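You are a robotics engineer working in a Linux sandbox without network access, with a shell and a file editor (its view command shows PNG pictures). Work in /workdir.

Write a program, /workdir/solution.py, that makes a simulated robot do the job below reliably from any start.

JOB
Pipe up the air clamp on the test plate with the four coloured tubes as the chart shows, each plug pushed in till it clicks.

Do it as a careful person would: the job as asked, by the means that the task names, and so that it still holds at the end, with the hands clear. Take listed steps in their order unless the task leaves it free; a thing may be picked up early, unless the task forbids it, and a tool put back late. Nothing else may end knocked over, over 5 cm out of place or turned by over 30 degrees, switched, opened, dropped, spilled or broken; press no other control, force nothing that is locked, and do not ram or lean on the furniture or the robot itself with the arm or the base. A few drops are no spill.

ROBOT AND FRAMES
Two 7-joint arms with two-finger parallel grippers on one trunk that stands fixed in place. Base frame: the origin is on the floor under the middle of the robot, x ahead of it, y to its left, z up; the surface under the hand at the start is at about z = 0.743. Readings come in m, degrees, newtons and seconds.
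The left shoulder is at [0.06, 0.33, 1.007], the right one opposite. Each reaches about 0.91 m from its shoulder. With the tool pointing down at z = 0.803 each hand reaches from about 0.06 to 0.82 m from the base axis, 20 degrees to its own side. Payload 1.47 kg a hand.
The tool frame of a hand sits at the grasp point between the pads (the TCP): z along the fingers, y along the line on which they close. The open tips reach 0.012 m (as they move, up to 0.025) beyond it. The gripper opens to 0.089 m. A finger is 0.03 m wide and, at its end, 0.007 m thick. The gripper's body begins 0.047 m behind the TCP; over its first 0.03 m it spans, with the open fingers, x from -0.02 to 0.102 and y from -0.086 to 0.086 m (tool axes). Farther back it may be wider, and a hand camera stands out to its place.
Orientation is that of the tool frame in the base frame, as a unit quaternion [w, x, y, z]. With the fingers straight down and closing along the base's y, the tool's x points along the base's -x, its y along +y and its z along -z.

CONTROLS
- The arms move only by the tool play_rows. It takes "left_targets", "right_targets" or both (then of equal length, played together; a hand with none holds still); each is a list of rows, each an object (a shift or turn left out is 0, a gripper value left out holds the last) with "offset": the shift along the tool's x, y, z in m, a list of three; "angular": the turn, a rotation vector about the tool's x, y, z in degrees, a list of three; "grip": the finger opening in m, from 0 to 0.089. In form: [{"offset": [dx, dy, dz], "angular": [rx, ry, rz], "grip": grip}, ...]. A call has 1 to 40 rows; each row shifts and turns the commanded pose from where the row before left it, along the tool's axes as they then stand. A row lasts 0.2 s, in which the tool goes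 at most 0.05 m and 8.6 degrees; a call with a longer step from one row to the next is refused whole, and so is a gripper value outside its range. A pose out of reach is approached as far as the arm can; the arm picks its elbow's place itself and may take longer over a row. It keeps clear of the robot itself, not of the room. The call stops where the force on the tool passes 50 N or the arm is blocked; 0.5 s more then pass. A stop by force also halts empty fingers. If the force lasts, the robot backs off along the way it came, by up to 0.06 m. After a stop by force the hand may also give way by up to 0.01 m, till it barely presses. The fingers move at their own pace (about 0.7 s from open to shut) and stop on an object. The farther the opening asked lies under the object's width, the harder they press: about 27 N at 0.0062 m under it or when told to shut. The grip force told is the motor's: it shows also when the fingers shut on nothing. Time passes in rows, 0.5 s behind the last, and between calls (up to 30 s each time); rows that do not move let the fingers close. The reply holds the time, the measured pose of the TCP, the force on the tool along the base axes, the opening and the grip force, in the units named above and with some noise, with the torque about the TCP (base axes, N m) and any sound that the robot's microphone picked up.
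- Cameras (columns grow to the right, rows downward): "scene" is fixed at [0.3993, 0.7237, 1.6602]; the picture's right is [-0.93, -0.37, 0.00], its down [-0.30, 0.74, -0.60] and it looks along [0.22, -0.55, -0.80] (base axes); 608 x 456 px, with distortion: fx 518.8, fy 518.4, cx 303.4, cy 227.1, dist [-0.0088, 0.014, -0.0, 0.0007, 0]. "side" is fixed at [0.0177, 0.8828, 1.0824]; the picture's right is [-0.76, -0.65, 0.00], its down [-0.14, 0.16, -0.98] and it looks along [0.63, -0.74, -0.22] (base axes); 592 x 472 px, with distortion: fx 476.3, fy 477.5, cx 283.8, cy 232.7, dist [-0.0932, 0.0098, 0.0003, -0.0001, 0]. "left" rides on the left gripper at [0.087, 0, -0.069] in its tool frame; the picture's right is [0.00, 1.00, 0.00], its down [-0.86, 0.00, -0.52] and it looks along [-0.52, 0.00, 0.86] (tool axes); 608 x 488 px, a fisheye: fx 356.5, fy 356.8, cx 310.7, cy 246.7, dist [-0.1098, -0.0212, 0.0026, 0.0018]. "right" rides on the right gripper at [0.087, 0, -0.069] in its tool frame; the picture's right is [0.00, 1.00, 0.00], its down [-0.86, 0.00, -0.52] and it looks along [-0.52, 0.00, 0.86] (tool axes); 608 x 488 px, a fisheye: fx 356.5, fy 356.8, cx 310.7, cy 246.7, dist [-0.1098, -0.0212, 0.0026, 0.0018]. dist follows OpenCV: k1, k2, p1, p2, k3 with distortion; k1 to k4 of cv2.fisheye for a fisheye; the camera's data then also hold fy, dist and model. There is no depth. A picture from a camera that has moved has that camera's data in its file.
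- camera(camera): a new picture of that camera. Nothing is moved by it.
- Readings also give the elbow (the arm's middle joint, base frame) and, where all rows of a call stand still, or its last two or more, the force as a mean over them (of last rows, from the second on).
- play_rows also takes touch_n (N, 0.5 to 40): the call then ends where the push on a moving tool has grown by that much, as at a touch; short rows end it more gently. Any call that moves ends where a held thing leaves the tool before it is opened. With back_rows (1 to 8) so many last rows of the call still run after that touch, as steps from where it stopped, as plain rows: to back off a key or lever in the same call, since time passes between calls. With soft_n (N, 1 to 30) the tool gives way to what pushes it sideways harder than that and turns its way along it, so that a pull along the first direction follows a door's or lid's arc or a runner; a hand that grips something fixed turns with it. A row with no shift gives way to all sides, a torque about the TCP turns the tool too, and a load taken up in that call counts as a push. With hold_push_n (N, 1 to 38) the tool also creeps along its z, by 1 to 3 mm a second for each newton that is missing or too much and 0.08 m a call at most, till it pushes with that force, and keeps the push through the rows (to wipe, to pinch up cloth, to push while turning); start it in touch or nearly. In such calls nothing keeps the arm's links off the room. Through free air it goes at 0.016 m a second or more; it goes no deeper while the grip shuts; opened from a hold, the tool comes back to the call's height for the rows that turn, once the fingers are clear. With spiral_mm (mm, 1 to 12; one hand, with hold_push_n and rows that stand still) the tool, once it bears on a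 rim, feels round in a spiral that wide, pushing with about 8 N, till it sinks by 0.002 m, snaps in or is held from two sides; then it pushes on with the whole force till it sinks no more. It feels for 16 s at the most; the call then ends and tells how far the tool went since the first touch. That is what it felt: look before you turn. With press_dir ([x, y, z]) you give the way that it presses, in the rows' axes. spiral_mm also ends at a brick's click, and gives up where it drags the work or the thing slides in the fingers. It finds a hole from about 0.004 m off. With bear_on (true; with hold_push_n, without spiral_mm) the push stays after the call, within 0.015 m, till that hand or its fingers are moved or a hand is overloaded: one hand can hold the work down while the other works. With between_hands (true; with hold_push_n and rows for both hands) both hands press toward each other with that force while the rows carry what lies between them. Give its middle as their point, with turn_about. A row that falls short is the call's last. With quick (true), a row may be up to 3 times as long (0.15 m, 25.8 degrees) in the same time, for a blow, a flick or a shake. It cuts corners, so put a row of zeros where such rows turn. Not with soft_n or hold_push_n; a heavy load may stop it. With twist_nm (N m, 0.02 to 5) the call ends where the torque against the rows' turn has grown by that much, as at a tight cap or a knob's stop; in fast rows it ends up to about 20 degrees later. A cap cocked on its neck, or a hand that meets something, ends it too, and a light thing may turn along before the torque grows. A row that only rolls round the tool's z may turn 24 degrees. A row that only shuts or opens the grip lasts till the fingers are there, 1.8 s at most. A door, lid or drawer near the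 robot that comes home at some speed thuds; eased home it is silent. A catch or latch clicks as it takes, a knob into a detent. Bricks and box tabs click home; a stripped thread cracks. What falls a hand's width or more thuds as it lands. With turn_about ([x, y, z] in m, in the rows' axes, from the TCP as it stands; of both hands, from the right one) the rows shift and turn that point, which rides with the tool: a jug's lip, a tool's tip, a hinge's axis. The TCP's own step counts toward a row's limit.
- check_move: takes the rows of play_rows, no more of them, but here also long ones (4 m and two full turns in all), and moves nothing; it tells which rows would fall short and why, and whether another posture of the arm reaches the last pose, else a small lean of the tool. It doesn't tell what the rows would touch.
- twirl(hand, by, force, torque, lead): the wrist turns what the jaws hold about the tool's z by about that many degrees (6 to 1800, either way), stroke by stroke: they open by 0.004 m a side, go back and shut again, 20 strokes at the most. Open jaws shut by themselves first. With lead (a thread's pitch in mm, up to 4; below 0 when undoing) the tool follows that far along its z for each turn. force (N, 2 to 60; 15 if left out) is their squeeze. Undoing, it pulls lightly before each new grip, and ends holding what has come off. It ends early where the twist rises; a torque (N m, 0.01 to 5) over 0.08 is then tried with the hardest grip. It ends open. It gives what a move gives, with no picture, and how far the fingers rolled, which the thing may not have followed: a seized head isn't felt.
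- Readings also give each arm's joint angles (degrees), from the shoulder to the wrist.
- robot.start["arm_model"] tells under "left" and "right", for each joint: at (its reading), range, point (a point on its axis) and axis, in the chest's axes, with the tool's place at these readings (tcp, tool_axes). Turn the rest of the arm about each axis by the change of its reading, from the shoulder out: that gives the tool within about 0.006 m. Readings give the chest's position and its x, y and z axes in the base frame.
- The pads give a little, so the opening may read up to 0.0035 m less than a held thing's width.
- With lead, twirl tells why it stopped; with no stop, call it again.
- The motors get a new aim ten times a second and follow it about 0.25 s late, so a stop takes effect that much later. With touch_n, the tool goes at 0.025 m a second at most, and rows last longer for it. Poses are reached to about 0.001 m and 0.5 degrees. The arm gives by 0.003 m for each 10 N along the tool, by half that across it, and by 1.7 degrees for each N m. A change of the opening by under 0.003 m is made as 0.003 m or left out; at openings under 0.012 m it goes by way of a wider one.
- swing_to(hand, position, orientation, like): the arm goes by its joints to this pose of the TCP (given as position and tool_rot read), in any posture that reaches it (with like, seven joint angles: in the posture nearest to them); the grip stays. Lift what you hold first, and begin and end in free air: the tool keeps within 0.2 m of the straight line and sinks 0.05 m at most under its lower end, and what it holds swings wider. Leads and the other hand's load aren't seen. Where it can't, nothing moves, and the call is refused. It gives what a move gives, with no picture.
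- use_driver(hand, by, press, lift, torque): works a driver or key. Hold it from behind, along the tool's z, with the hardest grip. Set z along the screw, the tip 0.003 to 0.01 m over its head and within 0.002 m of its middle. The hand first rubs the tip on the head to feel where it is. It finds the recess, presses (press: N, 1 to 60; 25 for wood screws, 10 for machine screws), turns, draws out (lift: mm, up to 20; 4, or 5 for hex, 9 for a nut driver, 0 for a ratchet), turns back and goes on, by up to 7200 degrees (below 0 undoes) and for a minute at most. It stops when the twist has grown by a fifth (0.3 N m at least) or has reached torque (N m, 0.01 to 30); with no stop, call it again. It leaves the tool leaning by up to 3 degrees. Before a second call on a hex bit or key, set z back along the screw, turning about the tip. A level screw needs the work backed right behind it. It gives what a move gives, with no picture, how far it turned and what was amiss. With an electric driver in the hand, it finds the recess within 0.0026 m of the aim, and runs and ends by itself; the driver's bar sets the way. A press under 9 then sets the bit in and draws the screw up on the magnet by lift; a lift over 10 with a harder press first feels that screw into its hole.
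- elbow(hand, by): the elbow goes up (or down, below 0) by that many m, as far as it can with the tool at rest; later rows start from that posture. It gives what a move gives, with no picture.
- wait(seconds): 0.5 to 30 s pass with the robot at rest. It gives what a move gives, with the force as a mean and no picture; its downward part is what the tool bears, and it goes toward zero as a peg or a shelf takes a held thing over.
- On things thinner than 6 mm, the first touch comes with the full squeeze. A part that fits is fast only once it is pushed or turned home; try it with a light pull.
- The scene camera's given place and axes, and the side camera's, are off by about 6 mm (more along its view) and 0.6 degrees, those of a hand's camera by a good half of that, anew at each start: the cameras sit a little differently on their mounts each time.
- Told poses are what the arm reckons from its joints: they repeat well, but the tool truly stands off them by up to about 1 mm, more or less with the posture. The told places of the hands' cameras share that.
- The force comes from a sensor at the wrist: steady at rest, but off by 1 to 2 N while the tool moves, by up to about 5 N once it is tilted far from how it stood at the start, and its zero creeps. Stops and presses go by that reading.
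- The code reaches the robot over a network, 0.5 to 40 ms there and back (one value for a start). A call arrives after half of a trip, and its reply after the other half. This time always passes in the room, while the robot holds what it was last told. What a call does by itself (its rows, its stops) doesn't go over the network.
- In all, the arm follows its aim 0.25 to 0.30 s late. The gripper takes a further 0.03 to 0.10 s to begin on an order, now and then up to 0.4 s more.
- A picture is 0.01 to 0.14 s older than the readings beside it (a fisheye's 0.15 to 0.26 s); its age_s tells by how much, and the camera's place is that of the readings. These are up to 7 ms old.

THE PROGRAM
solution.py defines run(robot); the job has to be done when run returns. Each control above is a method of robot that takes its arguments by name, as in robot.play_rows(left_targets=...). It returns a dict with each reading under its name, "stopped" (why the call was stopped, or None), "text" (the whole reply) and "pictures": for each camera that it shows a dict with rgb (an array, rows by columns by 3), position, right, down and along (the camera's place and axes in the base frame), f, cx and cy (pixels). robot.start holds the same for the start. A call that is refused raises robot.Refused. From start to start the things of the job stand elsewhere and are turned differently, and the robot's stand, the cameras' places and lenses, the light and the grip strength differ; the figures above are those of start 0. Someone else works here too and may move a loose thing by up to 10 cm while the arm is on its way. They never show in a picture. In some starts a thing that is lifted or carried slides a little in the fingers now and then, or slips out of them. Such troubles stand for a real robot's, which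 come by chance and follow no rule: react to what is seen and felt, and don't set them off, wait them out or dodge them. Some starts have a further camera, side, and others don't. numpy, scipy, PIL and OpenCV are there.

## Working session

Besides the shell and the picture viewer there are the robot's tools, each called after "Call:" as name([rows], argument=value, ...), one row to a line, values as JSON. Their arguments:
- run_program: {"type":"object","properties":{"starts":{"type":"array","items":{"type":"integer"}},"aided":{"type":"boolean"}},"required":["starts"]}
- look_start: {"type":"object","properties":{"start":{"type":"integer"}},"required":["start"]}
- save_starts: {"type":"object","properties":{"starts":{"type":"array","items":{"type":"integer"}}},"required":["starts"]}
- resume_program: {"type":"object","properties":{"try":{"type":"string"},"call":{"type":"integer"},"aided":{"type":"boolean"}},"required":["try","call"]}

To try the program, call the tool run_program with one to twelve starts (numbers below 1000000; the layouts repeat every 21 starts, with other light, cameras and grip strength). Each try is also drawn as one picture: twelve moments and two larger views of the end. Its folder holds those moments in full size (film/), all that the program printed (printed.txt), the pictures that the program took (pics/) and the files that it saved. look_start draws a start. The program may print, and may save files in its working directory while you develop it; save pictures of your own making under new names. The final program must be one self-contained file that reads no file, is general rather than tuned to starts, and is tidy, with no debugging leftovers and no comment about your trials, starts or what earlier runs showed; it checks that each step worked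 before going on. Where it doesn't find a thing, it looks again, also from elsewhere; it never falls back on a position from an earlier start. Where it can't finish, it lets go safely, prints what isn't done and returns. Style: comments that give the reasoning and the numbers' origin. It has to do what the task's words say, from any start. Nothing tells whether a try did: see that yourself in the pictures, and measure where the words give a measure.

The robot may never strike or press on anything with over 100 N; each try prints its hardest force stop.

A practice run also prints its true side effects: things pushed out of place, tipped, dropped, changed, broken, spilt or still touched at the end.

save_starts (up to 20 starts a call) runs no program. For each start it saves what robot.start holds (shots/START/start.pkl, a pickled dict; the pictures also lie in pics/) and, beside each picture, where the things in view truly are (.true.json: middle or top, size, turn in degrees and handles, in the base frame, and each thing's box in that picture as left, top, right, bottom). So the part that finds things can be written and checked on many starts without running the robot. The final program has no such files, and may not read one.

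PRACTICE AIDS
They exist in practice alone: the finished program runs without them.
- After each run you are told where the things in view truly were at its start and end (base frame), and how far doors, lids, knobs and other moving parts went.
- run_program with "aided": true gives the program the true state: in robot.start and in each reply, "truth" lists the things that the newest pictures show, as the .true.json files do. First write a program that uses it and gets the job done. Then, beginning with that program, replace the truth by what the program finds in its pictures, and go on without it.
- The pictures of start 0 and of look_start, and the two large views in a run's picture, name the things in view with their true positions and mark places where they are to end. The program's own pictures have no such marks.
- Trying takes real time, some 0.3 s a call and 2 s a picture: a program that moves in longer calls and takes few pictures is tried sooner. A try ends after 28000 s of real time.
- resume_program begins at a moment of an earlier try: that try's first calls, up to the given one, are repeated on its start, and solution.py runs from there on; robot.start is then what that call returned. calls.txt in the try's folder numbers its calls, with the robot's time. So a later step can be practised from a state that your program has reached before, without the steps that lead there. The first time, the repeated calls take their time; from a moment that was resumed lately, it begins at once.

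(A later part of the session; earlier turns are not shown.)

View /workdir/view/z2.png

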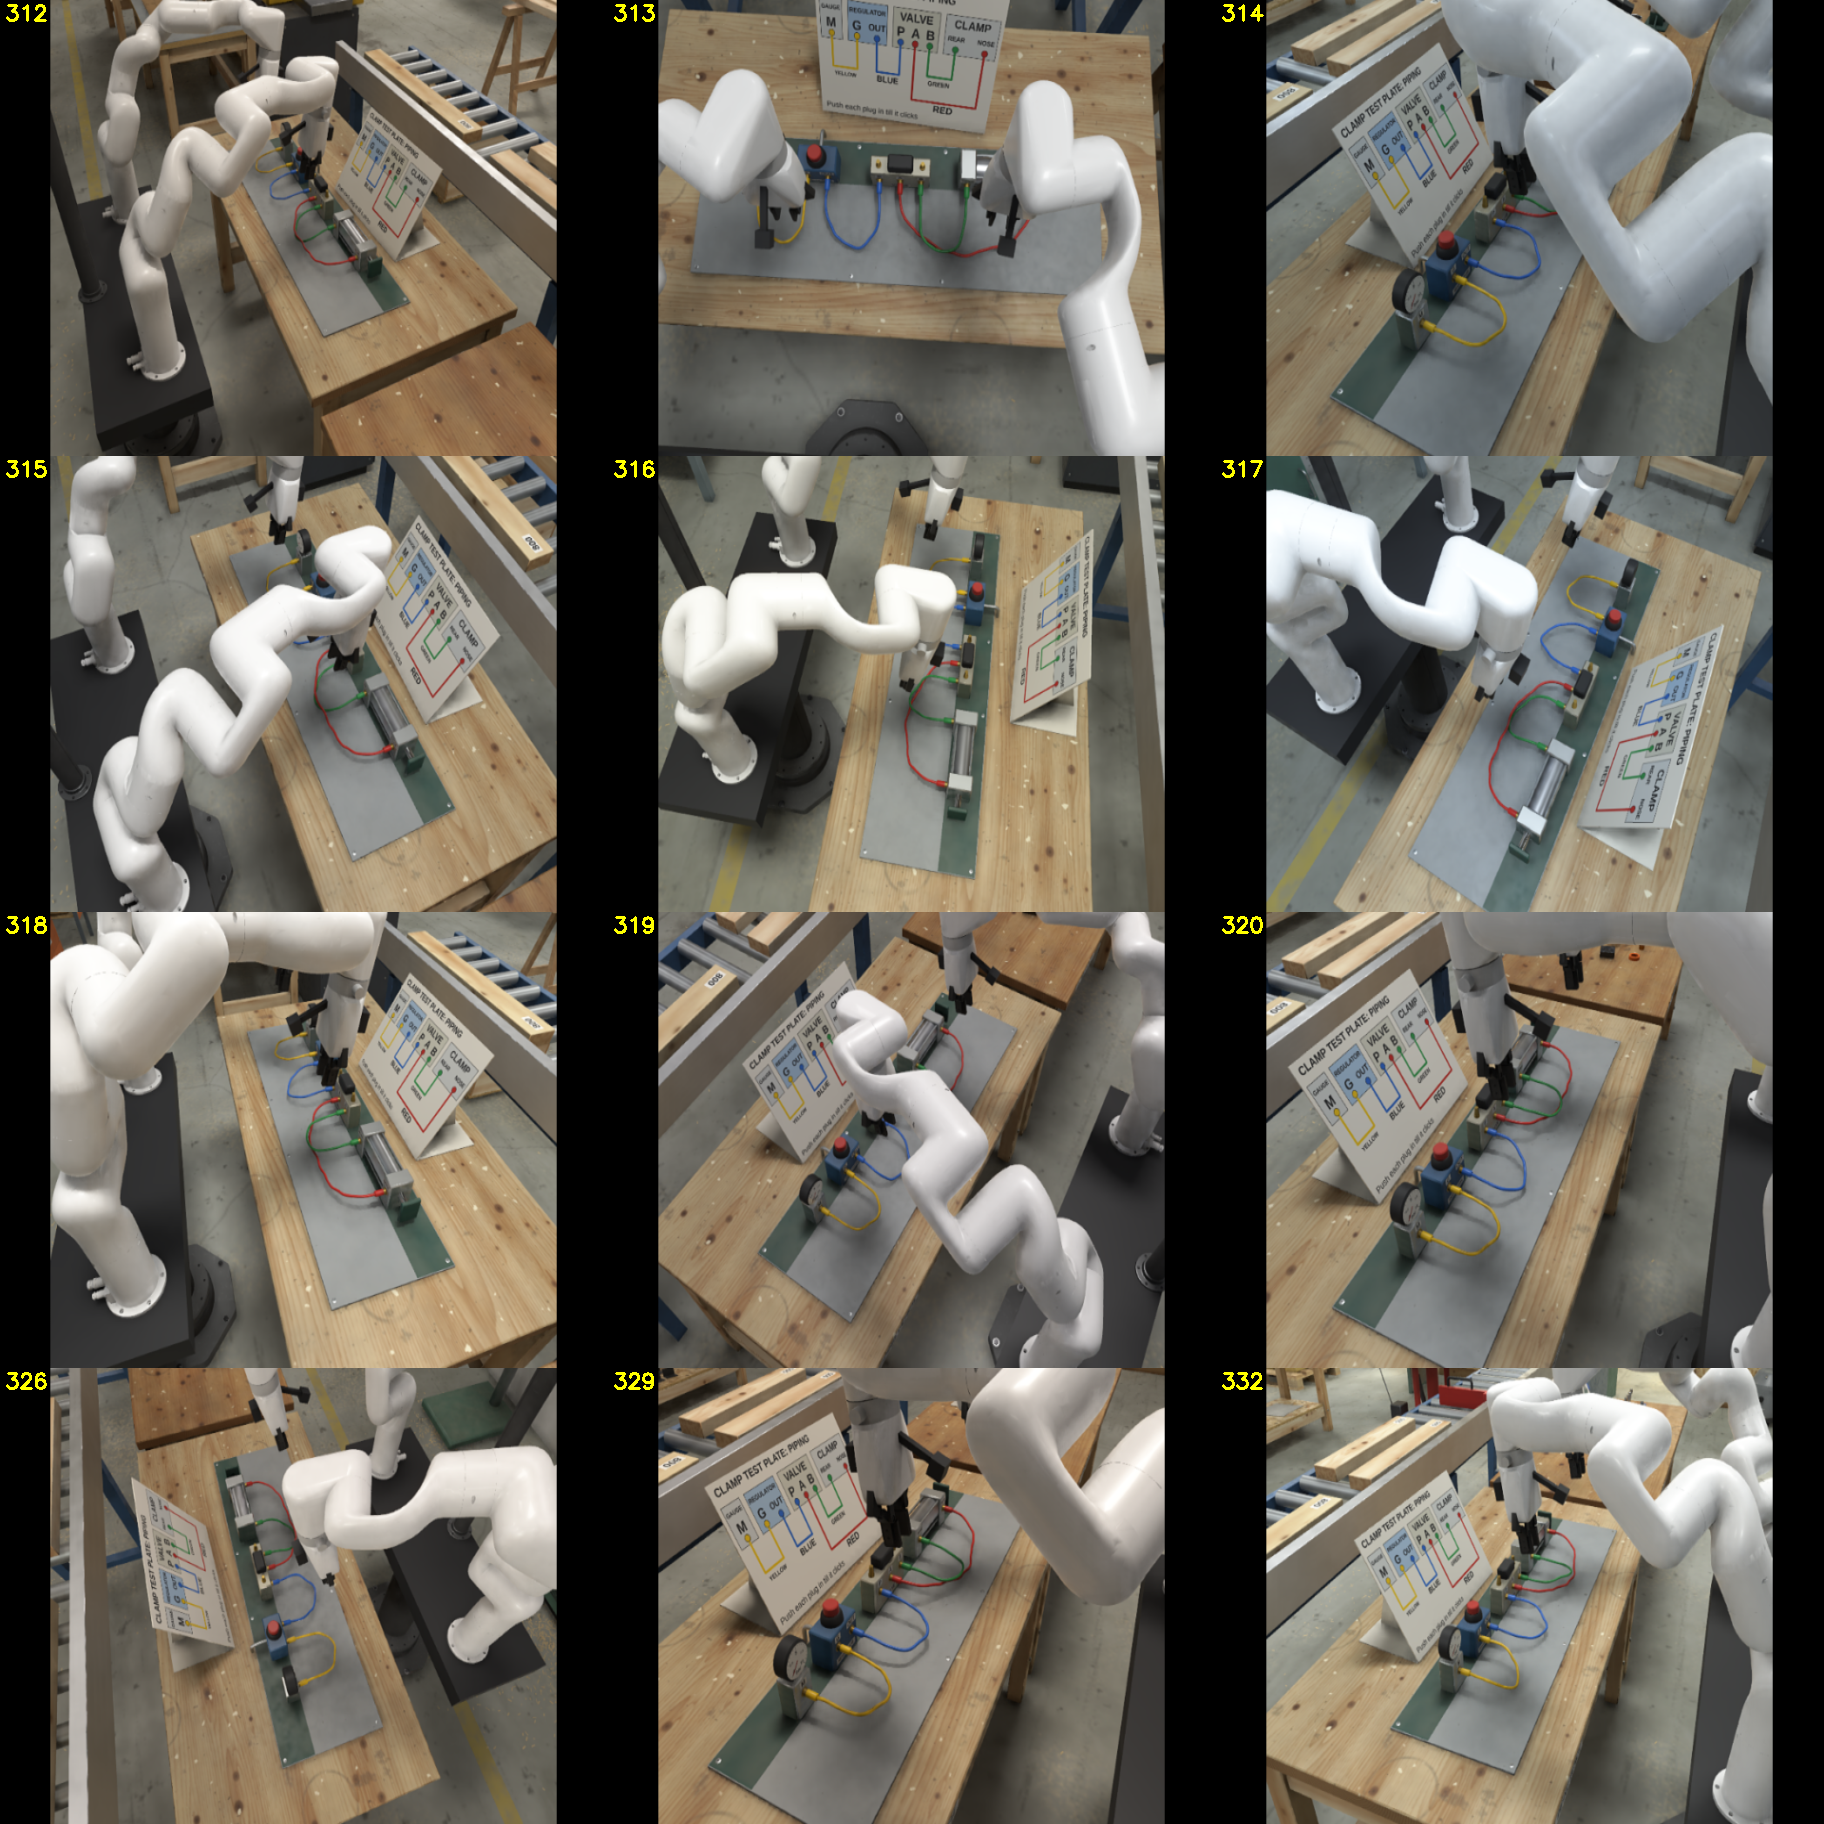

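```bash
cd /workdir; sed -n 1,420p solution.py
```

```text
"""Pipe up the air clamp: four tubes, eight push-in plugs."""
import contextlib
import itertools

import cv2
import numpy as np
from scipy.optimize import least_squares
from scipy.spatial.transform import Rotation

HANDS = ("left", "right")
SIDE = {"left": 1.0, "right": -1.0}
UP = np.array([0.0, 0.0, 1.0])

# ---------------------------------------------------------------- the work
# All sizes are in metres, measured in calibrated hand-camera pictures.  The plate's frame has its
# origin in port A; u points into the ports, v to the left along their row, and w up.
COLOURS = {"yellow": 52.0, "blue": -145.0, "red": 5.0, "green": 135.0}     # each with its hue on the chart
PORT_V = {"M": 0.340, "G": 0.225, "OUT": 0.175, "P": 0.050, "A": 0.0, "B": -0.050,
          "REAR": -0.161, "NOSE": -0.319}
PORT_Z = 0.790          # first guess of the ports' height; the survey measures it
PLATE_W = -0.0440       # the plate's top
TABLE_W = -0.0500       # the bench under the 6 mm plate
PLATE = (-0.210, 0.090, -0.500, 0.500, TABLE_W, PLATE_W)      # boxes: from and to in u, v and w
RIM = (*PLATE[:4], -0.090, PLATE_W - 0.003)                   # what fingers must miss when they go lower
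BENCH = (-0.310, 0.450, -0.650, 0.650, -0.090, TABLE_W)
FIXTURES = np.array([
    (0.000, 0.042, 0.319, 0.361, PLATE_W, 0.032),       # gauge block
    (0.004, 0.034, 0.306, 0.374, 0.032, 0.104),         # its dial
    (0.000, 0.060, 0.153, 0.247, PLATE_W, 0.032),       # regulator
    (0.006, 0.054, 0.177, 0.223, 0.032, 0.078),         # its knob
    (0.060, 0.125, 0.190, 0.210, PLATE_W, 0.012),       # its supply pipe
    (0.000, 0.040, -0.072, 0.072, PLATE_W, 0.032),      # valve
    (0.002, 0.038, -0.062, 0.062, 0.032, 0.062),        # its solenoid and silencers
    (0.000, 0.062, -0.338, -0.142, PLATE_W, 0.036),     # clamp cylinder
    (-0.002, 0.064, -0.384, -0.338, -0.034, 0.034),     # its rod and pad
    (0.120, 0.400, -0.360, 0.360, TABLE_W, 0.080),      # wherever the leaning chart may stand
    (0.160, 0.400, -0.360, 0.360, 0.080, 0.225)])

# A plug's parts as rings: distance along its axis from its middle, and radius.
TUBE_R, PLUG_R, COLLAR_FACE, TIP = 0.003, 0.0065, 0.009, 0.021
STUB = ((-0.031, TUBE_R), (-0.020, TUBE_R))                           # the tube's end and the sleeve
SLEEVE = ((-0.020, 0.005), (-0.0185, 0.0062), (0.002, 0.0062))        # have the tube's colour,
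COLLAR = ((0.002, 0.0056), (COLLAR_FACE, 0.0056))                     # collar and stem are brass
STEM = ((COLLAR_FACE, 0.0026), (0.0195, 0.0026), (TIP, 0.0015))
SPAN = {"yellow": 0.315, "blue": 0.323, "red": 0.465, "green": 0.315}  # plug to plug, lying straight

# ---------------------------------------------------------------- the hands
STIFF_ALONG, STIFF_ACROSS = 2400.0, 4000.0      # N/m at a port, along the push and across it (measured)
OPEN = 0.026            # jaws 6.5 mm wider than a plug on each side
FINGERTIP = 0.025       # how far the fingers reach past the TCP at that opening
GRIPPER = np.array([                                    # boxes in the tool's x, y and z, jaws at OPEN
    (-0.016, 0.016, 0.013, 0.020, 0.012, FINGERTIP), (-0.016, 0.016, -0.020, -0.013, 0.012, FINGERTIP),
    (-0.016, 0.016, 0.013, 0.028, -0.020, 0.012), (-0.016, 0.016, -0.028, -0.013, -0.020, 0.012),
    (-0.019, 0.019, 0.013, 0.040, -0.030, -0.008), (-0.019, 0.019, -0.040, -0.013, -0.030, -0.008),
    (-0.019, 0.019, 0.020, 0.066, -0.060, -0.024), (-0.019, 0.019, -0.066, -0.020, -0.060, -0.024),
    (-0.024, 0.037, -0.052, 0.052, -0.155, -0.046),     # body
    (-0.058, -0.030, -0.018, 0.018, -0.127, -0.085),    # block on its front
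    (0.037, 0.112, -0.020, 0.020, -0.125, -0.064),      # camera
    (-0.045, 0.045, -0.045, 0.045, -0.270, -0.155)])    # wrist


# ---------------------------------------------------------------- geometry
def unit(v):
    return v / np.linalg.norm(v, axis=-1, keepdims=True)


def wrap(degrees):
    return (degrees + 180.0) % 360.0 - 180.0


def heading(yaw, pitch=0.0):
    a, b = np.radians([yaw, pitch])
    return np.array([np.cos(a) * np.cos(b), np.sin(a) * np.cos(b), np.sin(b)])


def bearing(v):
    return np.degrees(np.arctan2(v[1], v[0]))


def pose(point, yaw, tilt=0.0, roll=0.0):
    """A hand's pose: TCP, then yaw (the way the tool's -x points, which is the way the camera looks
    and a held plug points), tilt (fingers forward) and roll, in degrees.  Yaw is not wrapped."""
    return np.array([*point, yaw, tilt, roll], float)


def axes(at):
    """The tool's axes, as columns, for one pose or for an array of poses."""
    turn = Rotation.from_euler("ZYX", at[..., 3:] * [1.0, -1.0, 1.0], degrees=True)
    return turn.as_matrix() * [-1.0, 1.0, -1.0]


def moved(at, by):
    return pose(at[:3] + by, *at[3:])


def skin(box, step=0.008):
    """Points on the faces of a box."""
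    ticks = [np.linspace(a, b, int((b - a) / step) + 2) for a, b in np.reshape(box, (3, 2))]
    points = np.stack(np.meshgrid(*ticks), -1).reshape(-1, 3)
    return points[((points == box[0::2]) | (points == box[1::2])).any(1)]


def box_distance(points, boxes):
    """How far each point is from the nearest box; below 0 inside one."""
    boxes = np.reshape(boxes, (-1, 6))
    out = np.maximum(boxes[:, 0::2] - points[..., None, :], points[..., None, :] - boxes[:, 1::2])
    return (np.linalg.norm(np.maximum(out, 0.0), axis=-1) + np.minimum(out.max(-1), 0.0)).min(-1)


GRIPPER_SKIN = [skin(box) for box in GRIPPER]


class Plate:
    """Where the test plate lies, by port A and the heading into the ports, and what stands up from it."""

    def __init__(self, origin, yaw):
        self.origin, self.yaw = np.array(origin, float), float(yaw)
        self.axes = np.array([heading(yaw), heading(yaw + 90.0), UP])
        self.obstacles = FIXTURES

    def set_plugs(self, ports):
        """The plugs in these ports are in the hands' way too, and so are the first 50 mm of their tubes,
        which sag just enough for the knuckles to pass over them."""
        boxes = np.array([(-0.030, 0.0, -PLUG_R, PLUG_R, -PLUG_R, PLUG_R), (-0.080, -0.030, -TUBE_R, TUBE_R, -0.012, 0.0)])
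        self.obstacles = np.vstack([FIXTURES, *[boxes + PORT_V[name] * np.array([0, 0, 1, 1, 0, 0]) for name in ports]])

    def to_base(self, uvw):
        return self.origin + np.asarray(uvw, float) @ self.axes

    def to_plate(self, xyz):
        return (np.asarray(xyz, float) - self.origin) @ self.axes.T

    def port(self, name):
        return self.to_base([0.0, PORT_V[name], 0.0])

    def floor(self, xyz):
        """The height of what lies under a point: the plate or the bench."""
        u, v, _ = np.moveaxis(self.to_plate(xyz), -1, 0)
        on_plate = (u > PLATE[0]) & (u < PLATE[1]) & (np.abs(v) < PLATE[3])
        return self.origin[2] + np.where(on_plate, PLATE_W, TABLE_W)

    def clearance(self, at, boxes, opening=OPEN):
        """How near the hand comes to the boxes at this pose."""
        fingers = np.vstack(GRIPPER_SKIN[:8])
        fingers[:, 1] += np.sign(fingers[:, 1]) * (opening - OPEN) / 2.0
        return box_distance(self.to_plate(at[:3] + np.vstack([fingers, *GRIPPER_SKIN[8:]]) @ axes(at).T), boxes).min()


def camera_seat(picture, at):
    """The place and axes of a hand's camera in the tool frame, as a picture's data give them."""
    told = Rotation.from_matrix(np.array([picture["right"], picture["down"], picture["along"]]).T)
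    return (picture["position"] - at[:3]) @ axes(at), axes(at).T @ told.as_matrix()


class View:
    """One picture of a hand's fisheye, with the hand's pose at that moment."""

    def __init__(self, hand, picture, at, opening, seat, mount):
        self.hand, self.at, self.opening, self.rgb = hand, at, opening, picture["rgb"]
        self.focal = np.array([picture["f"], picture["fy"]])
        self.centre = np.array([picture["cx"], picture["cy"]])
        self.dist = np.array(picture["dist"], float)
        # The camera is placed from the hand's reading and its seat on the hand, so that what it
        # shows agrees with where the fingers go.
        self.told_place, self.told_axes = at[:3] + axes(at) @ seat[0], axes(at) @ seat[1]
        self.set_mount(mount)

    def set_mount(self, mount):
        """Allow for how the camera really sits: off its seat by a shift and a turn in its own axes."""
        self.place = self.told_place + self.told_axes @ mount[:3]
        self.axes = self.told_axes @ Rotation.from_rotvec(mount[3:]).as_matrix()

    def project(self, points):
        q = (np.asarray(points) - self.place) @ self.axes
        r = np.hypot(q[..., 0], q[..., 1]) + 1e-12
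        angle = np.minimum(np.arctan2(r, q[..., 2]), 1.3)   # the lens model folds back farther out
        bent = angle * (1.0 + angle ** 2 * np.polyval(self.dist[::-1], angle ** 2))
        return q[..., :2] * (bent / r)[..., None] * self.focal + self.centre

    def rays(self, pixels):
        xy = (np.asarray(pixels, float) - self.centre) / self.focal
        bent = np.linalg.norm(xy, axis=-1) + 1e-12
        angle = bent.copy()
        for _ in range(8):
            angle = np.minimum(bent / (1.0 + angle ** 2 * np.polyval(self.dist[::-1], angle ** 2)), 1.3)
        q = np.concatenate([xy * (np.sin(angle) / bent)[..., None], np.cos(angle)[..., None]], -1)
        return q @ self.axes.T

    def on_plane(self, pixels, point, normal):
        d = self.rays(pixels)
        return self.place + d * (((point - self.place) @ normal) / (d @ normal))[..., None]

    def flatten(self, image, corner, across, down, shape):
        """The picture as it would look painted on a plane: one pixel per step across and down."""
        coarse = 8      # the lens bends so slowly that every eighth point is enough to compute
        rows, cols = [(np.arange(n // coarse + 3) - 0.5) * coarse - 0.5 for n in shape]
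        grid = self.project(corner + rows[:, None, None] * down + cols[:, None] * across)
        grid = cv2.resize(grid.astype(np.float32), None, fx=coarse, fy=coarse)
        grid = grid[coarse:coarse + shape[0], coarse:coarse + shape[1]]
        return cv2.remap(image, grid, None, cv2.INTER_LINEAR)


# ---------------------------------------------------------------- finding the ports
def brassiness(view):
    """Yellow against blue, as a ratio, so that shade and exposure drop out."""
    rgb = view.rgb.astype(np.float32)
    return np.log((rgb[..., 0] + rgb[..., 1] + 16.0) / (2.0 * rgb[..., 2] + 16.0))


def ring_match(view, middle, yaw, half_width, half_height, step):
    """How well a port's brass ring (a hexagon of 16.4 mm round one of 10 mm) matches at each point
    of an upright patch.  Gives the scores and a function from their indices to points."""
    k = int(0.011 / step)
    y, z = np.abs(np.mgrid[-k:k + 1, -k:k + 1][::-1]) * step
    size = np.maximum(z, 0.5 * z + 0.866 * y)
    pixel = np.linalg.norm(middle - view.place) / view.focal[0]
    ring = cv2.GaussianBlur(((size > 0.005) & (size < 0.0082)).astype(np.float32), (0, 0),
                            np.clip(pixel, 0.0005, 0.0012) / step)
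    across, down = heading(yaw - 90.0) * step, -UP * step
    cols, rows = int(half_width / step), int(half_height / step)
    patch = view.flatten(brassiness(view), middle - (cols + k) * across - (rows + k) * down,
                         across, down, (2 * (rows + k) + 1, 2 * (cols + k) + 1))
    score = cv2.matchTemplate(patch, ring, cv2.TM_CCOEFF_NORMED)
    # Brass stands out from steel or paint by about 1 in this measure: ignore fainter patterns.
    contrast = cv2.matchTemplate(patch, ring, cv2.TM_CCOEFF) / (ring.var() * ring.size)
    score[contrast < 0.2] = 0.0
    return score, lambda i, j: middle + np.multiply.outer(j - cols, across) + np.multiply.outer(i - rows, down)


def peak(score):
    """The highest score and its row and column, to a fraction; the score is 0 if it lies on the border."""
    i, j = np.unravel_index(score.argmax(), score.shape)
    if not (0 < i < score.shape[0] - 1 and 0 < j < score.shape[1] - 1):
        return 0.0, i, j
    di, dj = [0.5 * (a - c) / (a - 2.0 * b + c) for a, b, c in (score[i - 1:i + 2, j], score[i, j - 1:j + 2])]
    return score[i, j], i + di, j + dj


def see_port(view, point, yaw, within):
    """The pixel of the empty port that lies within some distance of the point, or None."""
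    score, place = ring_match(view, point, yaw, within, within, 0.00025)
    best, i, j = peak(score)
    return view.project(place(i, j)) if best > 0.82 else None


def see_fingertip(view, side):
    """Find a black fingertip on the plane of its face that is turned to the camera.  Gives the score,
    the corner between its pad's face and its end, and that corner's pixel."""
    step, x, y, z = 0.00025, *axes(view.at).T
    corner = view.at[:3] + 0.015 * x + side * view.opening / 2.0 * y + 0.0235 * z
    along, out = np.mgrid[-28:29, -14:43] * step
    finger = ((out > 0.002) & (out < 0.007) & (along < 0.0)) | ((out > 0.0) & (out < 0.004) & (along < -0.0025))
    pattern = cv2.GaussianBlur(1.0 - finger.astype(np.float32), (0, 0), 1.5)
    across, down, slack = side * y * step, z * step, 72        # it may be 18 mm off on this slanting plane
    patch = view.flatten(np.log(view.rgb.astype(np.float32).sum(2) + 60.0), corner - (14 + slack) * across
                         - (28 + slack) * down, across, down, (57 + 2 * slack, 57 + 2 * slack))
    best, i, j = peak(cv2.matchTemplate(patch, pattern, cv2.TM_CCOEFF_NORMED))
    return best, corner, view.project(corner + (j - slack) * across + (i - slack) * down)


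def find_plate(views):
    """Look for brass rings on upright planes across the bench, then for the ports' spacing in them."""
    spots = []
    for view, x in itertools.product(views, np.arange(0.52, 0.90, 0.03)):
        score, place = ring_match(view, np.array([x, view.place[1], PORT_Z]), 0.0, 0.35, 0.022, 0.001)
        i, j = np.nonzero((score > 0.7) & (score == cv2.dilate(score, np.ones((15, 15), np.uint8))))
        points = view.on_plane(view.project(place(i, j)), UP * PORT_Z, UP)
        spots += zip(score[i, j], points)
    rings, weights = [], []
    for score, point in sorted(spots, key=lambda spot: -spot[0]):
        if len(rings) < 30 and all(np.linalg.norm(point - other) > 0.015 for other in rings):
            rings.append(point)
            weights.append(score)
    best, plate = 3.6, None     # five of the eight ports at least
    for a, b in itertools.permutations(rings, 2):
        yaw = wrap(bearing(a - b) - 90.0)
        for va, vb in itertools.combinations(PORT_V.values(), 2):
            if abs(yaw) < 35.0 and va - vb > 0.1 and abs(np.linalg.norm(a - b) - (va - vb)) < 0.012:
                guess = Plate((a + b - heading(yaw + 90.0) * (va + vb)) / 2.0, yaw)
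                gaps = np.linalg.norm([rings - guess.port(name) for name in PORT_V], axis=2)
                fit = (np.array(weights) * np.maximum(1.0 - (gaps / 0.02) ** 2, 0.0)).max(1).sum()
                if fit > best:
                    best, plate = fit, guess
    return plate


def adjust(views, plate, mounts, within):
    """Fit the plate's pose and both cameras' mounts to all sightings of ports in the views, and to the
    clearest sighting of each fingertip, which ties a camera to its hand just where the plugs are held."""
    ports, fingertips = [], []
    for view in views:
        pixels = {name: see_port(view, plate.port(name), plate.yaw, within) for name in PORT_V}
        names = [name for name in PORT_V if pixels[name] is not None]
        if names:
            ports.append((view, names, np.array([pixels[name] for name in names])))
    for hand, side in itertools.product(HANDS, (1.0, -1.0)):
        score, corner, pixel, view = max(((*see_fingertip(view, side), view) for view in views if view.hand == hand),
                                         key=lambda sighting: sighting[0])
        if score > 0.85:
            fingertips.append((view, corner, pixel))

    def unpack(x):
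        fitted = dict(zip(HANDS, x[4:].reshape(2, 6)))
        for view in views:
            view.set_mount(fitted[view.hand])
        return Plate(x[:3], np.degrees(x[3])), fitted

    def misfit(x):
        # Each error is divided by its likely size: half a pixel for a port, less for a fingertip, which
        # no error of the arm enters; for a mount some 3 mm (more along the view) and 0.35 degrees.
        fitted = unpack(x)[0]
        errors = [(view.project([fitted.port(name) for name in names]) - pixels).ravel() / 0.5 for view, names, pixels in ports]
        errors += [(view.project(corner) - pixel) / 0.15 for view, corner, pixel in fingertips]
        return np.concatenate(errors + [x[4:] / np.tile([0.003, 0.003, 0.005, 0.006, 0.006, 0.006], 2)])

    start = np.r_[plate.origin, np.radians(plate.yaw), mounts["left"], mounts["right"]]
    fit = least_squares(misfit, start, x_scale=1e-3, loss="soft_l1", f_scale=2.0)
    counts = {hand: sum(len(names) for view, names, _ in ports if view.hand == hand) for hand in HANDS}
    return (*unpack(fit.x), counts)


# ---------------------------------------------------------------- finding tubes and plugs
BRASS = 0.55            # brass glints and mirrors, so it reads only this much in the yellow map


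def sample(image, pixels):
    """The image's values at an array of pixels; 0 outside it."""
    flat = np.reshape(pixels, (-1, pixels.shape[-2], 2)).astype(np.float32)
    values = [cv2.remap(image, flat[k:k + 30000], None, cv2.INTER_LINEAR) for k in range(0, len(flat), 30000)]
    return np.concatenate(values).reshape(pixels.shape[:-1] + image.shape[2:])


def colour_cast(views, plate):
    """The colour in which a camera shows the plate's grey mat."""
    mat = plate.to_base(skin(np.array([-0.19, -0.02, -0.48, 0.48, PLATE_W, PLATE_W]), 0.01))
    rgb = np.vstack([sample(view.rgb, view.project(mat)) for view in views]).astype(float)
    rgb = rgb[(rgb.min(1) > 50) & (rgb.max(1) < 250)]
    return np.median(rgb / rgb.mean(1, keepdims=True), 0)


def read_colours(view, plate, cast):
    """Give the view a map from 0 to 1 for each tube's colour, and maps of what hides the bench."""
    r, g, b = np.moveaxis(view.rgb.astype(np.float32) / cast.astype(np.float32), -1, 0)
    total = r + g + b + 12.0        # damps the grain in the dark
    x, y = (r - g) / total, (r + g - 2.0 * b) / total
    # In (x, y) red lies at (.50, .54), yellow and brass at (.11, .67), green at (-.31, .16) and blue
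    # at (-.14, -.67); the bench's wood at (.10, .27) and the plate's green strip at (-.07, 0).
    off_yellow = np.maximum(x - 0.165 * y, 0.0) + np.maximum(-x - 0.05, 0.0)
    maps = {"red": (x - 0.25 * np.abs(y) - 0.06) / 0.24, "green": (0.25 * np.minimum(y, 0.0) - x - 0.07) / 0.17,
            "blue": (-y - 0.10) / 0.45, "yellow": (y - 1.5 * off_yellow - 0.22) / 0.34}
    gain = np.interp(view.rgb.max(2), (220, 245), (1.0, 2.0)).astype(np.float32)   # glare halves a colour's depth
    view.colour = {name: np.clip(values * gain, 0.0, 1.0) for name, values in maps.items()}

    def not_behind(bodies):
        mask = np.ones(r.shape, np.float32)
        for points in bodies:
            points = points[unit(points - view.place) @ view.axes[:, 2] > 0.3]
            if len(points) > 2:
                cv2.fillConvexPoly(mask, cv2.convexHull(view.project(points).round().astype(np.int32)), 0.0)
        return mask

    in_lens = (cv2.blur(view.rgb.max(2), (5, 5)) > 8).astype(np.float32)
    view.past_hand = in_lens * not_behind(view.at[:3] + part @ axes(view.at).T for part in GRIPPER_SKIN[:9])
    view.open = view.past_hand * not_behind(plate.to_base(skin(box, 0.02)) for box in FIXTURES[:9])


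class Hold:
    """A place to take a tube by: a plug's middle and the way it points, or a spot on the tube."""

    def __init__(self, colour, point, yaw, pitch=0.0, is_plug=True, quality=0.0):
        self.colour, self.point, self.yaw, self.pitch = colour, np.array(point, float), yaw, pitch
        self.is_plug, self.quality = is_plug, quality
        self.axis = heading(yaw, pitch)

    def __repr__(self):
        return f"{self.colour} {'plug' if self.is_plug else 'tube'} at {self.point.round(3)}"


def outline_distance(view, pixels, point, axis, part):
    """How many pixels each of the pixels lies outside the outline of a part of a plug."""
    side = unit(np.cross(axis, view.place - point))
    angles = np.arange(12)[:, None] * np.pi / 6.0
    rim = np.cos(angles) * side + np.sin(angles) * np.cross(axis, side)
    corners = view.project(point + np.vstack([along * axis + radius * rim for along, radius in part]))
    hull = corners[cv2.convexHull(corners.astype(np.float32), returnPoints=False)[:, 0]]
    edges = np.roll(hull, -1, 0) - hull
    normals = unit(edges[:, ::-1] * [1.0, -1.0] + 1e-9)
    return (pixels @ normals.T - (hull * normals).sum(1)).max(1)


def fit_plug(views, guess, prior, mask="open"):
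    """Move a model of the plug until its outline matches the colours in the views.  prior gives further
    misfits of (point, yaw, pitch).  The result's quality is the share of the sleeve that is explained."""
    def regions(plug, margin):
        found = []
        for view in views:
            ends = view.project(plug.point + np.outer([STUB[0][0], 0.0, TIP], plug.axis))
            scale = view.focal[0] / np.linalg.norm(plug.point - view.place)     # pixels a metre
            low, high = ends.min(0) - 0.016 * scale, ends.max(0) + 0.016 * scale
            stride = max(1, int(scale * 0.0009))
            pixels = np.mgrid[int(low[0]):int(high[0]):stride, int(low[1]):int(high[1]):stride].reshape(2, -1).T
            near = outline_distance(view, pixels, plug.point, plug.axis, ((STUB[0][0], PLUG_R), (TIP, PLUG_R)))
            back = unit(ends[0] - ends[1])
            pixels = pixels[(near < margin * scale) & ((pixels - ends[0]) @ back < -0.002 * scale)]
            if len(pixels):
                pixels = pixels[sample(getattr(view, mask), pixels) > 0.5]
            if len(pixels) > 20:
                seen = [sample(view.colour[name], pixels) for name in (plug.colour, "yellow")]
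                found.append((view, pixels, seen, scale))
        return found

    def drawn(view, pixels, x, soft):
        axis = heading(x[3], x[4])
        stub, sleeve, collar, stem = [1.0 / (1.0 + np.exp(np.clip(
            outline_distance(view, pixels, x[:3], axis, part) / soft, -30, 30))) for part in (STUB, SLEEVE, COLLAR, STEM)]
        colour, brass = np.maximum(stub, sleeve), np.maximum(collar, stem)
        if (view.place - x[:3]) @ axis < 0.0:     # seen from behind, the sleeve hides the collar
            return colour, np.maximum(brass - colour, 0.0)
        return np.maximum(colour - brass, 0.0), brass
```

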